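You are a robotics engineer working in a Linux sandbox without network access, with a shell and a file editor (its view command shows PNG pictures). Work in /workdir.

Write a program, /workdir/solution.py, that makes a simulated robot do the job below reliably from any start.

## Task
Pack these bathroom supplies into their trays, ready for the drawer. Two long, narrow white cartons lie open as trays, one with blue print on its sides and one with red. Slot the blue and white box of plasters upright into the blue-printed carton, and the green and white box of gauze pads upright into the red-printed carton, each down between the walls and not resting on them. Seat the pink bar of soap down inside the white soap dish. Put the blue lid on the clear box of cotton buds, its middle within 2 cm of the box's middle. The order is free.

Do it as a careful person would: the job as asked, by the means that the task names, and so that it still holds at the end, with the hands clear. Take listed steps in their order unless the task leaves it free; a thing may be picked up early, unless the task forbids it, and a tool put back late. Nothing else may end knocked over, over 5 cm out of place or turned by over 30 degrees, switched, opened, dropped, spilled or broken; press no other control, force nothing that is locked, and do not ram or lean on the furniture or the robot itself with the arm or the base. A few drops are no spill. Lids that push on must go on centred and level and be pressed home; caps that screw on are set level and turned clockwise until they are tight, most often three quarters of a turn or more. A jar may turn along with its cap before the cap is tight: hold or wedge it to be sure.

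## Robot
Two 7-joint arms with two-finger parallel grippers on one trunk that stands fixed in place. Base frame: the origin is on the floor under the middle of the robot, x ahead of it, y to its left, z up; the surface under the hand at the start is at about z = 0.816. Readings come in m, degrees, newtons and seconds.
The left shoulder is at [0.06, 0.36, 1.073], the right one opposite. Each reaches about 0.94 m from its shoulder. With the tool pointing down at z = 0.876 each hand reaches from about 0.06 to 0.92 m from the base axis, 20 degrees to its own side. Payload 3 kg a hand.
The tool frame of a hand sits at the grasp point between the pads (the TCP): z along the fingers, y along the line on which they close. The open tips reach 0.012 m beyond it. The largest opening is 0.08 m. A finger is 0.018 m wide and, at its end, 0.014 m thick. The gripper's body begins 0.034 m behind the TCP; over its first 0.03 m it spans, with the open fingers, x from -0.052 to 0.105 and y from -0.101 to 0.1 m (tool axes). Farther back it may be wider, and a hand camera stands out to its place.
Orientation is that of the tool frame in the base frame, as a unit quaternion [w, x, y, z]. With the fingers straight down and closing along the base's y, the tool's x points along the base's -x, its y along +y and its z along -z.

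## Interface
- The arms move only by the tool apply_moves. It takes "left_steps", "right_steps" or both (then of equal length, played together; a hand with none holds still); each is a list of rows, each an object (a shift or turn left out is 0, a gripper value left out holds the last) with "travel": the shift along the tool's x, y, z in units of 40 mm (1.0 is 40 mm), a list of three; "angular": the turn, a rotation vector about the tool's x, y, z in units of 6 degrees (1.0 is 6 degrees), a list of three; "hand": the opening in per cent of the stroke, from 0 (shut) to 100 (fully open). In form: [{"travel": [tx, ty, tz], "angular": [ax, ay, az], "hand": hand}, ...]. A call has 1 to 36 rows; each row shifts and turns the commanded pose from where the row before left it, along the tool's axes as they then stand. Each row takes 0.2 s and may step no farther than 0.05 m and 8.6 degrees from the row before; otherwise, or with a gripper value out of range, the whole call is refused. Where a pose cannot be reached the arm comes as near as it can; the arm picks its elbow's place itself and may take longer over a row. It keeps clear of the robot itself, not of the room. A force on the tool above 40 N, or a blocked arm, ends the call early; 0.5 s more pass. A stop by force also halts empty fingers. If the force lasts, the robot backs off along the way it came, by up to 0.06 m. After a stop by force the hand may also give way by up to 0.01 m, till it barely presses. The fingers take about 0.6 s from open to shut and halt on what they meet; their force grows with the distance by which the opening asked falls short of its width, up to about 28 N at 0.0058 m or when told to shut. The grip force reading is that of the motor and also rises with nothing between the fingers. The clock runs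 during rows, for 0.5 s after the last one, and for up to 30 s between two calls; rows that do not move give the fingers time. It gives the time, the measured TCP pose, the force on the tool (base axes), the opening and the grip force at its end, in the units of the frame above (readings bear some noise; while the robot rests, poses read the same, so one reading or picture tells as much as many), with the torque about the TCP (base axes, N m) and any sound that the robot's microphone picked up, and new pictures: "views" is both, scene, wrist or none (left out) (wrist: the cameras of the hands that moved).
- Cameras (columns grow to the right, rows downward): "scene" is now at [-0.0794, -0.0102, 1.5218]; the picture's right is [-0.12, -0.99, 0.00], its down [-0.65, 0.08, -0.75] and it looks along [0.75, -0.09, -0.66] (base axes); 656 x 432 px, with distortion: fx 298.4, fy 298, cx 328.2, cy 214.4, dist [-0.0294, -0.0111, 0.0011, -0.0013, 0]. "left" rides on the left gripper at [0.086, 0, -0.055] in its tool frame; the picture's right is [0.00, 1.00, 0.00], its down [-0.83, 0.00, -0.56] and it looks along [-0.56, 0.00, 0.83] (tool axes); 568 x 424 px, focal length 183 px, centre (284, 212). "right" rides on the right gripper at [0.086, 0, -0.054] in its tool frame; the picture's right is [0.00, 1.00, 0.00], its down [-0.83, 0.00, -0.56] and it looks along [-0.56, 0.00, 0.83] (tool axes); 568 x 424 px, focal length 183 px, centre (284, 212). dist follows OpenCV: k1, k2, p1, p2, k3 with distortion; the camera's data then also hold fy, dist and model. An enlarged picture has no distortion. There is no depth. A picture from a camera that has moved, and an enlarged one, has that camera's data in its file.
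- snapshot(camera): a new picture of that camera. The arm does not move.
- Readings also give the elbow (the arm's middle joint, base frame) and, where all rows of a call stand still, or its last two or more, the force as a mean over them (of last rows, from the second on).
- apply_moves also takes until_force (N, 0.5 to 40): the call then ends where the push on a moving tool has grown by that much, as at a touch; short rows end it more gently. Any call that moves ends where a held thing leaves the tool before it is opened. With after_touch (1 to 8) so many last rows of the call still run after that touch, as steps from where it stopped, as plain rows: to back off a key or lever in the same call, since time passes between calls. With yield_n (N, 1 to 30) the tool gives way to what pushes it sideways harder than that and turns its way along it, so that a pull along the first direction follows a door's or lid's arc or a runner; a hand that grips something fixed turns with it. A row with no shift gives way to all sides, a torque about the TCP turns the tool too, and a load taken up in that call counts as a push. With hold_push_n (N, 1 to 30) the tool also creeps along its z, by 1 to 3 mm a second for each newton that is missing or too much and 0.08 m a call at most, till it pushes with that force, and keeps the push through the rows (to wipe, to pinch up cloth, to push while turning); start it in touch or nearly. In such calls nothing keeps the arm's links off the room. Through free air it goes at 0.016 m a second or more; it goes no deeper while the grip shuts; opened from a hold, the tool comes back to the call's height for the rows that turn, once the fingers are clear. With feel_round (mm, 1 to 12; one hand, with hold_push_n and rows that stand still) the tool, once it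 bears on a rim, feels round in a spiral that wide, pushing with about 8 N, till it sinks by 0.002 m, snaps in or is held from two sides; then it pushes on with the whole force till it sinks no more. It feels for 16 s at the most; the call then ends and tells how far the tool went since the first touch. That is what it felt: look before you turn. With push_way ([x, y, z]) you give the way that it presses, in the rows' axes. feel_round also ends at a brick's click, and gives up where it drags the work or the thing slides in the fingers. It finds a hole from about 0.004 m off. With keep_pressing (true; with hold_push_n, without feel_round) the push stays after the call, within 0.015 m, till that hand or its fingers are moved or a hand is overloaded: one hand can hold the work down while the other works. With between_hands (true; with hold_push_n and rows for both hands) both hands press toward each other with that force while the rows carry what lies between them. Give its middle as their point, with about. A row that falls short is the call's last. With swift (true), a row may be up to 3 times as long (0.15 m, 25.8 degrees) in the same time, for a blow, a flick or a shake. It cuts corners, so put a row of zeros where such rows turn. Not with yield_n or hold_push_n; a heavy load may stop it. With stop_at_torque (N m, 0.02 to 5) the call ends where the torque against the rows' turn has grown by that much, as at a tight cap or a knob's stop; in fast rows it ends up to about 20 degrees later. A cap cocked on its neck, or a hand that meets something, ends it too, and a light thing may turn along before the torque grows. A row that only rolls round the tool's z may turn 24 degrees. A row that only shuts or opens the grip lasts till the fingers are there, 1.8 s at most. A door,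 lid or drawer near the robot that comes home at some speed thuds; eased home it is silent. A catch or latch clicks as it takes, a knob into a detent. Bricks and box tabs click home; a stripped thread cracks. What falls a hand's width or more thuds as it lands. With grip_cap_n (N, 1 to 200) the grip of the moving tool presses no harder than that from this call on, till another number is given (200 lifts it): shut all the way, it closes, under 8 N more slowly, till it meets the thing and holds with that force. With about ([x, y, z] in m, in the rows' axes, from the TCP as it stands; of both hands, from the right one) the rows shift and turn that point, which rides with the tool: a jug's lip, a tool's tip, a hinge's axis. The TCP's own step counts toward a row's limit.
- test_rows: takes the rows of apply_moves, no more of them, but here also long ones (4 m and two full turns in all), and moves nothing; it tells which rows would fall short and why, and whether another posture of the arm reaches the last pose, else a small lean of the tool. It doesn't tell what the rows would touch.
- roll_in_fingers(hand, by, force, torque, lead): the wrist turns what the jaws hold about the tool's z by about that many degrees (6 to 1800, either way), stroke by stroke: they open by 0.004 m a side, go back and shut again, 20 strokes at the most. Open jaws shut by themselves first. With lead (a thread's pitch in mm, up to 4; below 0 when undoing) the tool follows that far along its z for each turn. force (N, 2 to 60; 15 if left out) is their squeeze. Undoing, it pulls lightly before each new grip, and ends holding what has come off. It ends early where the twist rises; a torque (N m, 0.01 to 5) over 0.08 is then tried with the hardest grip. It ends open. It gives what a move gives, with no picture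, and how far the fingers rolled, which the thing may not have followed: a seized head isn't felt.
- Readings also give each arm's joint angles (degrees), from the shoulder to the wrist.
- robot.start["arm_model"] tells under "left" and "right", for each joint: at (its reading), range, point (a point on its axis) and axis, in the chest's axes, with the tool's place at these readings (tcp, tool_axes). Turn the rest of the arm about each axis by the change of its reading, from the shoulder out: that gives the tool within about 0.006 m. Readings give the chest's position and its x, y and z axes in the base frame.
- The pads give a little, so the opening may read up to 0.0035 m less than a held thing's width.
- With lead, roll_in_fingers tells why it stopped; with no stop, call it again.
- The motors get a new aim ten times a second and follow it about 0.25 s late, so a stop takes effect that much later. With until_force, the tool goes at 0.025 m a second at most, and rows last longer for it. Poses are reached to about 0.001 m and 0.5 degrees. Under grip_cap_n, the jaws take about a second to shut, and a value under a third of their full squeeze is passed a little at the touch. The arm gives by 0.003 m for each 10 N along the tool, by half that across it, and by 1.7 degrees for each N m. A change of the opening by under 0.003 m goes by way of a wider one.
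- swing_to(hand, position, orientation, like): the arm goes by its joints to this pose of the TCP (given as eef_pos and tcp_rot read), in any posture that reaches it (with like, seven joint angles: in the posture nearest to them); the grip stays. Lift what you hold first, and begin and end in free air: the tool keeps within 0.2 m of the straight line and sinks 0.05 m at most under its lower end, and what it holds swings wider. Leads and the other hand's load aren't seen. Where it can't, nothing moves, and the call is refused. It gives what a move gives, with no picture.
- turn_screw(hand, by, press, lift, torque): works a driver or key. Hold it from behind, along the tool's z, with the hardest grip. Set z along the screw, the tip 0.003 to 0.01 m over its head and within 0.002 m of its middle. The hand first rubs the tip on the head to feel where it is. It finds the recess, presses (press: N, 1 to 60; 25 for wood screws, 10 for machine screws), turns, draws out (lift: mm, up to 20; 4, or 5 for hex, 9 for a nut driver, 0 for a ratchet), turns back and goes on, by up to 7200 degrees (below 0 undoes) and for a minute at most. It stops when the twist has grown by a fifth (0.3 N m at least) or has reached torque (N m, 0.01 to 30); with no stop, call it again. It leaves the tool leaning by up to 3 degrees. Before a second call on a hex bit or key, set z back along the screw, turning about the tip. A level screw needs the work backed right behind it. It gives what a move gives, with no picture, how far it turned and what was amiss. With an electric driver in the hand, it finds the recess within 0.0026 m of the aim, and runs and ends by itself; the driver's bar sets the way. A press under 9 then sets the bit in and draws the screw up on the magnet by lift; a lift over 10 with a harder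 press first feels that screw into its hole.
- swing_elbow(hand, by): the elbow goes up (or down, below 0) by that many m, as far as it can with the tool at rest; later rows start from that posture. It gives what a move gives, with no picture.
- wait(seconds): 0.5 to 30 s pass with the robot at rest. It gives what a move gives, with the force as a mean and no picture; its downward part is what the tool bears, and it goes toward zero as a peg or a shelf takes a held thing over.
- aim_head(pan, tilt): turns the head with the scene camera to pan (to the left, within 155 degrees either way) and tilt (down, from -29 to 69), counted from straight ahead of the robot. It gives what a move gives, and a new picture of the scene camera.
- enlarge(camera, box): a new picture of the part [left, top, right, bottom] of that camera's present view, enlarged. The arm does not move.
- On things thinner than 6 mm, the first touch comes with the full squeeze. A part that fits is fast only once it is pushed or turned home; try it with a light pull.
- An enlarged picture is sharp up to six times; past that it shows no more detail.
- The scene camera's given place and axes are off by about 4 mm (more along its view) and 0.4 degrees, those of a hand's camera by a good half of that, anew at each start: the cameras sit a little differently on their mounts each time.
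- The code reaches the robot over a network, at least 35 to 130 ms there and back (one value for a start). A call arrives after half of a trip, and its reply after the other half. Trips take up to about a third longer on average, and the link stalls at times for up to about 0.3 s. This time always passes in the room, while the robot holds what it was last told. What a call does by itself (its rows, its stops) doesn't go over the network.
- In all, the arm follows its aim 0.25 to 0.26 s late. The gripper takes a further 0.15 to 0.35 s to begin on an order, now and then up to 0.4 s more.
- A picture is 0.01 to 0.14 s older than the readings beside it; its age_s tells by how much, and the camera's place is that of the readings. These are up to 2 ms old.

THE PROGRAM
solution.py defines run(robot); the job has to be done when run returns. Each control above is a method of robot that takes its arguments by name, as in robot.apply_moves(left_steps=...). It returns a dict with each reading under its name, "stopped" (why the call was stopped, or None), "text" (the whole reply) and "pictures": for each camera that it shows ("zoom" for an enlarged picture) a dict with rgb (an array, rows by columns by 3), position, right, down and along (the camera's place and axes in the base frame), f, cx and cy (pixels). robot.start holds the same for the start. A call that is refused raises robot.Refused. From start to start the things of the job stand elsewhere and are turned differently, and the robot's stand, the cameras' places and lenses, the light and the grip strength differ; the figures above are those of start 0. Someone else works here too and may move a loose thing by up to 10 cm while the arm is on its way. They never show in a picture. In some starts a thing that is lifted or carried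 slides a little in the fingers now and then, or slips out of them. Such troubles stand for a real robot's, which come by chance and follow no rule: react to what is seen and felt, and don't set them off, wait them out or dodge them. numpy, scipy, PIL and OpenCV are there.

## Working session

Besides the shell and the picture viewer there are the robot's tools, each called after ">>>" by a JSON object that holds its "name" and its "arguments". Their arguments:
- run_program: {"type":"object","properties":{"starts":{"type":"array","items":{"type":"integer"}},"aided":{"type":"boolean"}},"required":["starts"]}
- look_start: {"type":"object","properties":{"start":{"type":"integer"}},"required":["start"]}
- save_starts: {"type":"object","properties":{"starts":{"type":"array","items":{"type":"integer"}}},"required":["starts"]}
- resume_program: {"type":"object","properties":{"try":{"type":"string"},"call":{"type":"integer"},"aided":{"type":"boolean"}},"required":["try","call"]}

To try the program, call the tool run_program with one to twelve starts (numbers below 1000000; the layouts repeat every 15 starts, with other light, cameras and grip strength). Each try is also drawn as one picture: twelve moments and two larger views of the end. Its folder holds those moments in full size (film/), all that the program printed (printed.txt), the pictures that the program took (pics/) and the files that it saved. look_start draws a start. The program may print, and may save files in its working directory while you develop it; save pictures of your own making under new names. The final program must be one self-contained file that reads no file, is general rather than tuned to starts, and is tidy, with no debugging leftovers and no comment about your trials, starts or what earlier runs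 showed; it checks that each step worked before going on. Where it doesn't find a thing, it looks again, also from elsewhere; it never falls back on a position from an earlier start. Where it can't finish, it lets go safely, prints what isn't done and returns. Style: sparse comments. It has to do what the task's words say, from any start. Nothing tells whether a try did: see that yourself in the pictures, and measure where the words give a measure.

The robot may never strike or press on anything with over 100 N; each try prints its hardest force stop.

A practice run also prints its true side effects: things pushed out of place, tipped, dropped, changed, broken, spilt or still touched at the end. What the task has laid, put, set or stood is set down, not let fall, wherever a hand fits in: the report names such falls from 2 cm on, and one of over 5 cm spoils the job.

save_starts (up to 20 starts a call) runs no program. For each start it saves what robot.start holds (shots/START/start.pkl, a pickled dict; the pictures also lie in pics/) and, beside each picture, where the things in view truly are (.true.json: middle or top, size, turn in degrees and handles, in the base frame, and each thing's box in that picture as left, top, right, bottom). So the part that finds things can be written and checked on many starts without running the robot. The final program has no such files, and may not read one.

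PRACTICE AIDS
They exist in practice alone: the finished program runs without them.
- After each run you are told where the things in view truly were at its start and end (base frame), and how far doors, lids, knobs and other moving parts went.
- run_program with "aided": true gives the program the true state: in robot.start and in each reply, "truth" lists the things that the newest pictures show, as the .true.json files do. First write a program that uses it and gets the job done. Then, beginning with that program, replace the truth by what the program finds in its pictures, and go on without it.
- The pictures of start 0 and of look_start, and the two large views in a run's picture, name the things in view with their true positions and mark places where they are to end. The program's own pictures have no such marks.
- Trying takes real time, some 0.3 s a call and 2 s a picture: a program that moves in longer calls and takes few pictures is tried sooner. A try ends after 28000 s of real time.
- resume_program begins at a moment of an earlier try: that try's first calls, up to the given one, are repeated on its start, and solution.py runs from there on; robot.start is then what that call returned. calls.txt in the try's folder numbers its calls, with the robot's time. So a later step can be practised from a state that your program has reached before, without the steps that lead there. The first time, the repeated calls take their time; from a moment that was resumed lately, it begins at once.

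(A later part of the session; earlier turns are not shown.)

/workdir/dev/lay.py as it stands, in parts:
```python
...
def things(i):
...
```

```bash
cd /workdir; cat dev/p1.py; cat dev/lay.py; cat dev/vis.py; cat dev/vlog.py; cat mont.py; cat shots/0/pics/*scene*.true.json 2>/dev/null | head -c 3000; ls shots/0 shots/0/pics
```

```text
import sys,time,pickle; sys.path.insert(0,'dev')
exec(''.join(open(f'src/{n}.py').read() for n in('a_head','b_arm','c_plan')))
import lay
np.set_printoptions(precision=2,suppress=True,linewidth=200)
NAMES={'plasters':'box of plasters','gauze':'box of gauze pads','lid':'cotton bud box lid','soap':'bar of soap','blue carton':'cb','red carton':'cr','bud box':'cotton bud box','dish':'soap dish'}
def world(i):
    T=lay.things(i); off=np.array([*lay.OFF[i%15],0]); th={}
    for n,k in NAMES.items():
        o=T.get(k) or dict(centre=off+[0.47,0.08 if k=='cb' else -0.2,0],yaw=-90); c=o.get('centre',o.get('top'))
        th[n]=Pose(np.array([c[0],c[1],0.816+SIZE[n][2]/2]),about(2,o['yaw']*DEG))
    pts=[]
    for x,y,r,z in lay.CYL:
        g=np.mgrid[-0.12:0.12:0.003,-0.12:0.12:0.003].reshape(2,-1).T; g=g[np.hypot(*g.T)<r+0.005]
        pts.append(np.c_[g+[x,y],np.full(len(g),z+0.003)]+off)
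    return th,np.concatenate(pts),1.04+off[0]
def solids(th,skip): return [place(p,corners(-SIZE[n]/2,SIZE[n]/2)) for n,p in th.items() if n not in skip]
if __name__=='__main__':
  for i in map(int,sys.argv[2:]):
    st=pickle.load(open(f'shots/{i}/start.pkl','rb')); arms={h:Arm(h,st) for h in HANDS}; th,cloud,wall=world(i); rng=np.random.default_rng(0)
    park={h:a.solve(way_pose(np.array([[0.36,0.58*a.side,1.2,np.pi,0,0]])),np.zeros(1))[0] for h,a in arms.items()}
    for name in sys.argv[1].split(','):
        t=time.time(); F=[clutter_field(cloud,solids(th,s),0.816) for s in((),(name,),(name,HOME[name]))]; t1=time.time()-t
        for h,o in(HANDS,HANDS[::-1]):
            if max(np.linalg.norm((th[n].p-arms[h].shoulder)[:2]) for n in(name,HOME[name]))>0.9: continue
            t=time.time(); bulk=bulk_field(arms[o].balls(arms[o].frames(park[o]))[0],arms[o].radii,[a.shoulder for a in arms.values()],wall,0.816)
            P=Planner(arms[h],name,F+[bulk],0.816,rng); c=P.plan_job(park[h][0],th[name],th[HOME[name]],4 if name=='soap' else 1); r=P.run
            print(i,name,h[0],'cost %.1f gap %.0f grip %.0f strain %.2f miss %.1f'%(c,r.gap[0]*1e3,r.grip_gap[0]*1e3,r.strain[0],r.miss[0]*1e3),'pitch/roll',(P.pick_genes[[1,2,4]]/DEG).round(),'sw %.2f'%P.pick_genes[5],'tilt',(P.carry_genes[2:4]/DEG).round(),'lift',P.carry_genes[[4,7]].clip(0),'t %.1f %.1f'%(t1,time.time()-t))
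import json,pickle,numpy as np
OFF={0:(0,0),1:(.05,-.1),2:(0,-.1),3:(.05,-.05),4:(0,0),5:(0,-.05),6:(0,.05),7:(.05,0),8:(0,0),9:(0,.05),10:(-.05,-.05),11:(0,-.05),12:(-.05,-.1),13:(0,-.1),14:(.05,-.1)}
CYL=[(0.75,-0.23,0.014,0.96),(0.75,-0.23,0.008,1.031),(0.82,0.1,0.039,0.916),(0.78,0.23,0.04,0.908),(0.97,-0.07,0.03,0.872),(0.99,0.05,0.025,0.988),(0.97,0.17,0.04,1.032),(0.87,-0.31,0.035,0.85),(0.788,-0.549,0.1,0.88),(0.59,-0.43,0.04,0.858),(0.6,-0.3,0.02,0.835)]
def things(i):
    out={}
    for c in('scene','left','right'):
        for o in json.load(open(f'shots/{i}/pics/000_{c}.true.json'))['things']:
            if o['name']=='toothpaste box':
                if 'centre' in o: out['cb' if o['centre'][1]-OFF[i%15][1]>-0.06 else 'cr']=o
            elif o['name']=='soap dish': out.setdefault('soap dish',o)
            else: out[o['name']]=o
    return out
def sdf(B,off):
    B=B-[off[0],off[1],0]; d=np.minimum(1.03-B[...,0],np.hypot(np.maximum(0.88-B[...,0],0),np.maximum(1.19-B[...,2],0)))
    for x,y,r,z in CYL:
        d=np.minimum(d,np.hypot(np.maximum(np.hypot(B[...,0]-x,B[...,1]-y)-r,0),np.maximum(B[...,2]-z,0)))
    return d
import numpy as np, cv2
def project(pic,P):
    d=np.asarray(P,float)-pic['position']; z=np.maximum(d@pic['along'],1e-3); x=d@pic['right']/z; y=d@pic['down']/z
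    if 'dist' in pic:
        k1,k2,p1,p2,k3=pic['dist']; r=np.minimum(x*x+y*y,2.5); k=1+r*(k1+r*(k2+r*k3))
        x,y=x*k+2*p1*x*y+p2*(r+2*x*x),y*k+p1*(r+2*y*y)+2*p2*x*y
    return pic['cx']+pic['f']*x-0.5,pic['cy']+pic.get('fy',pic['f'])*y-0.5
def plan_view(pic,c,yaw,z,half,res):
    a=np.radians(yaw); ex=np.array([np.cos(a),np.sin(a),0]); ey=np.array([-np.sin(a),np.cos(a),0])
    X,Y=np.meshgrid(np.arange(-half[0],half[0]+res/2,res),np.arange(-half[1],half[1]+res/2,res))
    u,v=project(pic,np.array([c[0],c[1],z])+X[...,None]*ex+Y[...,None]*ey)
    return cv2.remap(pic['rgb'],u.astype('f4'),v.astype('f4'),cv2.INTER_CUBIC)
def gridded(pic,c,yaw,z,half=(0.08,0.06),res=0.00025,gain=1.3):
    im=np.clip(plan_view(pic,c,yaw,z,half,res)[...,::-1]*gain,0,255).astype('u1').copy()
    for i,x in enumerate(np.arange(-half[0],half[0]+1e-6,0.01)):
        for y in np.arange(-half[1],half[1]+1e-6,0.01):
            cv2.circle(im,(int(round((x+half[0])/res)),int(round((y+half[1])/res))),1,(0,0,255) if abs(x)<1e-6 or abs(y)<1e-6 else (0,160,0),-1)
    return im
def ray(pic,u,v):
    if 'dist' in pic:
        K=np.array([[pic['f'],0,pic['cx']],[0,pic['fy'],pic['cy']],[0,0,1]]); x,y=cv2.undistortPoints(np.array([[[u,v]]],float),K,pic['dist'])[0,0]
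    else: x,y=(u-pic['cx'])/pic['f'],(v-pic['cy'])/pic['f']
    return pic['along']+x*pic['right']+y*pic['down']
import sys,pickle; sys.path.insert(0,'.')
from mont import mont
import cv2
L=pickle.load(open(sys.argv[1]+'/log.pkl','rb'))
if len(sys.argv)<3:
    for i,e in enumerate(L): print(i,e['tag'],end=' | ')
else:
    ims=[]
    for i in sys.argv[4:]:
        e=L[int(i)]; im=e['pic']['rgb'][...,::-1].copy(); cv2.putText(im,f"{i} {e['tag']}",(3,14),0,0.5,(0,255,255)); ims.append(im)
    mont(ims,'view/a.png',int(sys.argv[2]),float(sys.argv[3]))
import cv2,numpy as np,sys
def mont(files,out,cols=2,scale=1.0):
    ims=[cv2.imread(f) if isinstance(f,str) else f for f in files]
    h=max(i.shape[0] for i in ims); w=max(i.shape[1] for i in ims)
    rows=(len(ims)+cols-1)//cols
    M=np.zeros((rows*h,cols*w,3),np.uint8)
    for k,i in enumerate(ims):
        r,c=divmod(k,cols); M[r*h:r*h+i.shape[0],c*w:c*w+i.shape[1]]=i
    if scale!=1: M=cv2.resize(M,None,fx=scale,fy=scale,interpolation=cv2.INTER_AREA if scale<1 else cv2.INTER_CUBIC)
    cv2.imwrite(out,M)
if __name__=='__main__':
    mont(sys.argv[4:],sys.argv[1],int(sys.argv[2]),float(sys.argv[3]))
{"time_s": 0.0, "things": [{"name": "box of plasters", "centre": [0.396, 0.207, 0.868], "size": [0.072, 0.026, 0.105], "yaw": 69.0, "tilt": 0, "foot_top_z": [0.816, 0.921], "box": [208, 272, 244, 307]}, {"name": "toothpaste box", "top": [0.47, 0.08, 0.819], "size": [0.175, 0.032], "yaw": -90.0}, {"name": "box of gauze pads", "centre": [0.378, 0.081, 0.868], "size": [0.072, 0.026, 0.105], "yaw": -14.0, "tilt": 0, "foot_top_z": [0.816, 0.921], "box": [265, 267, 285, 314]}, {"name": "toothpaste box", "top": [0.47, -0.2, 0.819], "size": [0.175, 0.032], "yaw": -90.0}, {"name": "bar of soap", "centre": [0.676, -0.086, 0.831], "size":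 [0.087, 0.057, 0.03], "yaw": -107.0, "tilt": 0, "foot_top_z": [0.816, 0.846], "box": [314, 213, 340, 227]}, {"name": "soap dish", "top": [0.824, -0.117, 0.826], "size": [0.091, 0.056], "yaw": -63.0}, {"name": "cotton bud box lid", "centre": [0.325, -0.273, 0.822], "size": [0.097, 0.071, 0.012], "yaw": -90.0, "tilt": 0, "foot_top_z": [0.816, 0.828], "box": [390, 289, 435, 320]}, {"name": "cotton bud box", "centre": [0.36, -0.08, 0.829], "size": [0.088, 0.062, 0.026], "yaw": -90.0, "tilt": 0, "foot_top_z": [0.816, 0.842], "box": [321, 285, 357, 314]}, {"name": "toothbrush button", "centre": [0.735, -0.23, 0.906], "handles": [[0.733, -0.23, 0.906]], "moves": "slides", "axis": [1.0, 0.0, 0.0], "now": -0.0, "shut_open": [0.0, 0.002]}, {"name": "electric toothbrush", "centre": [0.75, -0.23, 0.923], "size": [0.028, 0.028, 0.215], "yaw": -90.0, "tilt": 0, "foot_top_z": [0.816, 1.031], "box": [359, 154, 371, 208]}, {"name": "toothbrush", "centre": [0.58, 0.15, 0.824], "size": [0.19, 0.015, 0.017], "yaw": -95.0, "tilt": 0, "foot_top_z": [0.816, 0.833], "handles": [[0.583, 0.188, 0.82]], "box": [226, 244, 287, 251]}, {"name": "hairbrush", "centre": [0.596, -0.36, 0.836], "size": [0.234, 0.068, 0.04], "yaw": -96.0, "tilt": 3, "foot_top_z": [0.814, 0.858], "handles": [[0.603, -0.29, 0.825]], "box": [376, 220, 446, 237]}, {"name": "toothbrush", "centre": [0.65, 0.16, 0.824], "size": [0.19, 0.015, 0.017], "yaw": -86.0, "tilt": 0, "foot_top_z": [0.816, 0.833], "handles": [[0.647, 0.198, 0.82]], "box": [226, 226, 283, 239]}, {"name": "toothpaste box", "centre": [0.47, 0.08, 0.835], "size": [0.185, 0.042, 0.038], "yaw": -90.0, "tilt": 0, "foot_top_z": [0.816, 0.854], "box": [244, 259, 310, 283]}, {"name": "toothpaste box", "centre": [0.47, -0.2, 0.835], "size": [0.185, 0.042, 0.038], "yaw":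 -90.0, "tilt": 0, "foot_top_z": [0.816, 0.854], "box": [341, 250, 404, 274]}, {"name": "tumbler", "centre": [0.78, 0.23, 0.862], "size": [0.08, 0.078, 0.092], "yaw": -90.0, "tilt": 0, "foot_top_z": [0.816, 0.908], "box": [221, 184, 247, 217]}]}shots/0:
pics
start.pkl

shots/0/pics:
000_left.json
000_left.png
000_left.true.json
000_right.json
000_right.png
000_right.true.json
000_scene.json
000_scene.png
000_scene.true.json
```

View /workdir/start0/pics/000_scene.png

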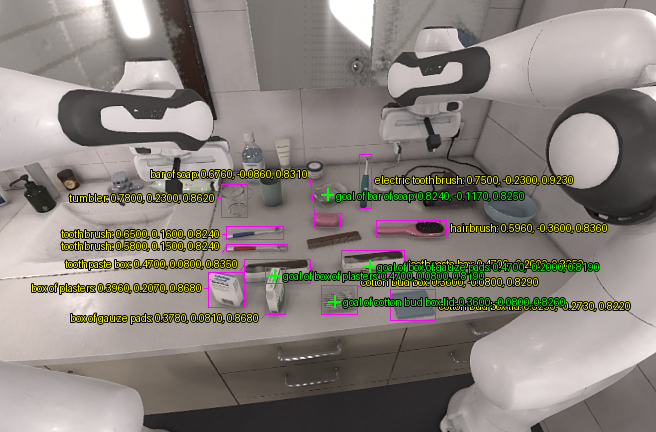

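```bash
cd /workdir; cat > /tmp/l.py <<'E'
import sys; sys.path.insert(0,'dev')
import lay
for i in range(15):
    T=lay.things(i); s=''
    for n,k in (('pl','box of plasters'),('ga','box of gauze pads'),('lid','cotton bud box lid'),('bud','cotton bud box'),('cb','cb'),('cr','cr'),('soap','bar of soap'),('dish','soap dish')):
        o=T.get(k)
        s+=(f"{n} {o.get('centre',o.get('top'))[0]:.2f},{o.get('centre',o.get('top'))[1]:.2f},{o['yaw']:.0f} | " if o else n+' - | ')
    print(i,s)
E
python3 /tmp/l.py; python3 dev/vlog.py runs/006_start0; echo; python3 dev/vlog.py runs/007_start0; python3 - <<'E'
import pickle
s=pickle.load(open('/workdir/shots/3/start.pkl','rb'))
print(s.keys()); print(s['text'][:1500]); print({k:(v if k!='rgb' else v.shape) for k,v in s['pictures']['scene'].items()})
E
```

```text
0 pl 0.40,0.21,69 | ga 0.38,0.08,-14 | lid 0.33,-0.27,-90 | bud 0.36,-0.08,-90 | cb 0.47,0.08,-90 | cr 0.47,-0.20,-90 | soap 0.68,-0.09,-107 | dish 0.82,-0.12,-63 | 
1 pl 0.42,0.17,42 | ga 0.43,-0.02,146 | lid 0.41,-0.51,-90 | bud 0.43,-0.17,-69 | cb 0.52,-0.02,-90 | cr 0.52,-0.30,-90 | soap 0.75,-0.22,160 | dish 0.89,-0.19,4 | 
2 pl 0.37,0.13,-129 | ga 0.34,-0.01,-160 | lid 0.45,-0.46,-90 | bud 0.36,-0.18,-90 | cb 0.46,-0.04,102 | cr 0.47,-0.30,-90 | soap 0.68,-0.24,78 | dish 0.85,-0.21,146 | 
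3 pl 0.43,0.15,-167 | ga 0.40,0.05,-90 | lid 0.54,-0.41,-90 | bud 0.40,-0.13,4 | cb 0.52,0.03,-90 | cr 0.52,-0.25,-90 | soap 0.73,-0.12,119 | dish 0.88,-0.08,-103 | 
4 pl 0.38,0.23,-18 | ga 0.35,0.10,-90 | lid 0.35,-0.19,-90 | bud 0.38,-0.07,45 | cb - | cr 0.47,-0.20,-90 | soap 0.72,0.09,80 | dish 0.83,-0.12,126 | 
5 pl 0.38,0.16,-155 | ga 0.35,0.07,128 | lid 0.46,-0.49,-90 | bud 0.35,-0.11,-14 | cb 0.47,0.03,-90 | cr 0.47,-0.25,-90 | soap 0.70,-0.19,-86 | dish 0.82,-0.16,-172 | 
6 pl 0.39,0.26,-170 | ga 0.35,0.15,-90 | lid 0.32,-0.23,-90 | bud 0.37,-0.05,68 | cb - | cr 0.47,-0.15,-90 | soap 0.71,0.01,9 | dish 0.87,-0.10,97 | 
7 pl 0.43,0.23,137 | ga 0.39,0.08,9 | lid 0.50,-0.40,-90 | bud 0.41,-0.08,-90 | cb 0.52,0.09,-56 | cr 0.52,-0.20,-90 | soap 0.72,-0.16,-77 | dish 0.89,-0.13,66 | 
8 pl 0.41,0.23,-79 | ga 0.37,0.11,-44 | lid 0.40,-0.42,-90 | bud 0.36,-0.08,-90 | cb 0.47,0.09,95 | cr 0.46,-0.21,-75 | soap 0.71,-0.14,-25 | dish 0.84,-0.02,-84 | 
9 pl 0.39,0.26,157 | ga 0.37,0.16,-113 | lid 0.32,-0.23,-90 | bud 0.35,-0.04,-88 | cb - | cr 0.47,-0.15,-90 | soap 0.70,0.02,-171 | dish 0.86,-0.10,0 | 
10 pl 0.32,0.20,94 | ga 0.31,0.06,119 | lid 0.32,-0.54,-90 | bud 0.31,-0.13,-90 | cb - | cr - | soap 0.65,-0.15,-7 | dish 0.78,-0.27,87 | 
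11 pl 0.40,0.18,-130 | ga 0.37,0.06,151 | lid 0.33,-0.35,-90 | bud 0.38,-0.12,-126 | cb - | cr 0.47,-0.25,-90 | soap 0.69,-0.18,-64 | dish 0.85,-0.14,69 | 
12 pl 0.33,0.18,-176 | ga 0.31,-0.01,-60 | lid 0.34,-0.49,-90 | bud 0.32,-0.16,-168 | cb - | cr 0.42,-0.28,-97 | soap 0.83,-0.11,75 | dish 0.82,-0.28,160 | 
13 pl 0.39,0.15,100 | ga 0.35,0.00,-90 | lid 0.36,-0.57,-90 | bud 0.36,-0.18,-90 | cb - | cr 0.46,-0.28,107 | soap 0.67,-0.28,-78 | dish 0.84,-0.20,-37 | 
14 pl 0.46,0.12,-68 | ga 0.43,-0.01,28 | lid 0.44,-0.55,-90 | bud 0.42,-0.17,64 | cb - | cr 0.52,-0.30,-90 | soap 0.73,-0.23,122 | dish 0.89,-0.14,-148 | 
0 survey | 1 tile | 2 tile | 3 tile | 4 tile | 5 pregrasp cotton bud box lid | 6 gripped cotton bud box lid | 7 lifted cotton bud box lid | 8 over cotton bud box lid | 9 cotton | 10 preplace cotton bud box lid | 11 pregrasp box of plasters | 12 gripped box of plasters | 13 lifted box of plasters | 14 over box of plasters | 15 preplace box of plasters | 16 touch box of plasters | 17 after box of plasters | 18 pregrasp box of gauze pads | 19 gripped box of gauze pads | 20 lifted box of gauze pads | 21 over box of gauze pads | 22 preplace box of gauze pads | 23 touch box of gauze pads | 24 after box of gauze pads | 
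0 survey | 1 tile | 2 tile | 3 tile | 4 tile | 5 tile | 6 cal left | 7 cal right | 8 cal left | 9 cal right | 10 cal left | 11 cal right | 12 cal left | 13 cal right | 14 cal left | 15 cal right | 16 scan | 17 scan | 18 scan | 19 scan | 20 scan | 21 scan | 22 scan | 23 scan | 24 scan | 25 scan | 26 cab | 27 cab | 28 cab | dict_keys(['stopped', 'text', 'time', 'left_eef_pos', 'left_tcp_rot', 'left_force', 'left_torque', 'left_grip_width', 'left_finger_force', 'left_joint angles', 'left_elbow', 'right_eef_pos', 'right_tcp_rot', 'right_force', 'right_torque', 'right_grip_width', 'right_finger_force', 'right_joint angles', 'right_elbow', 'chest position', 'chest axes', 'head pan, tilt', 'pictures', 'arm_model'])
time: 0.0
left_eef_pos: [0.6672, 0.194, 1.0779]
left_tcp_rot: [0.0, 0.0, 1.0, 0.0]
left_force: [0.5, 0.8, 0.6]
left_torque: [-0.01, 0.0, 0.05]
left_grip_width: 0.0798
left_finger_force: 0.0
left_joint angles: [10.4, 14.0, 5.4, 99.3, -1.4, 66.8, 16.2]
left_elbow: [0.2152, 0.324, 1.3592]
right_eef_pos: [0.4627, -0.2882, 1.1229]
right_tcp_rot: [0.0, 0.0, 1.0, 0.0]
right_force: [-0.4, 0.4, -0.4]
right_torque: [0.0, -0.02, 0.0]
right_grip_width: 0.0803
right_finger_force: 0.0
right_joint angles: [4.6, -26.5, 4.8, 137.7, 2.3, 68.8, 8.1]
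right_elbow: [-0.0044, -0.3572, 1.3939]
chest position: [-0.0, -0.0, 1.0731]
chest axes: [[1.0, -0.0002, 0.0], [0.0002, 1.0, 0.0], [0.0, 0.0, 1.0]]
head pan, tilt: [5.2, 37.2]
{'position': array([-0.0766,  0.0081,  1.5278]), 'right': array([ 0.0913, -0.9958,  0.    ]), 'down': array([-0.6016, -0.0551, -0.7969]), 'along': array([ 0.7936,  0.0727, -0.6041]), 'f': 305.4, 'cx': 328.2, 'cy': 214.4, 'fy': 304.9, 'dist': array([-0.0294, -0.0111,  0.0011, -0.0013,  0.    ]), 'model': 'radial', 'age_s': 0.042, 'rgb': (432, 656, 3)}
```

```bash
cd /workdir; python3 dev/vlog.py runs/007_start7 2 1 0 1 2 3 4 5
```

```text
(no output)
```

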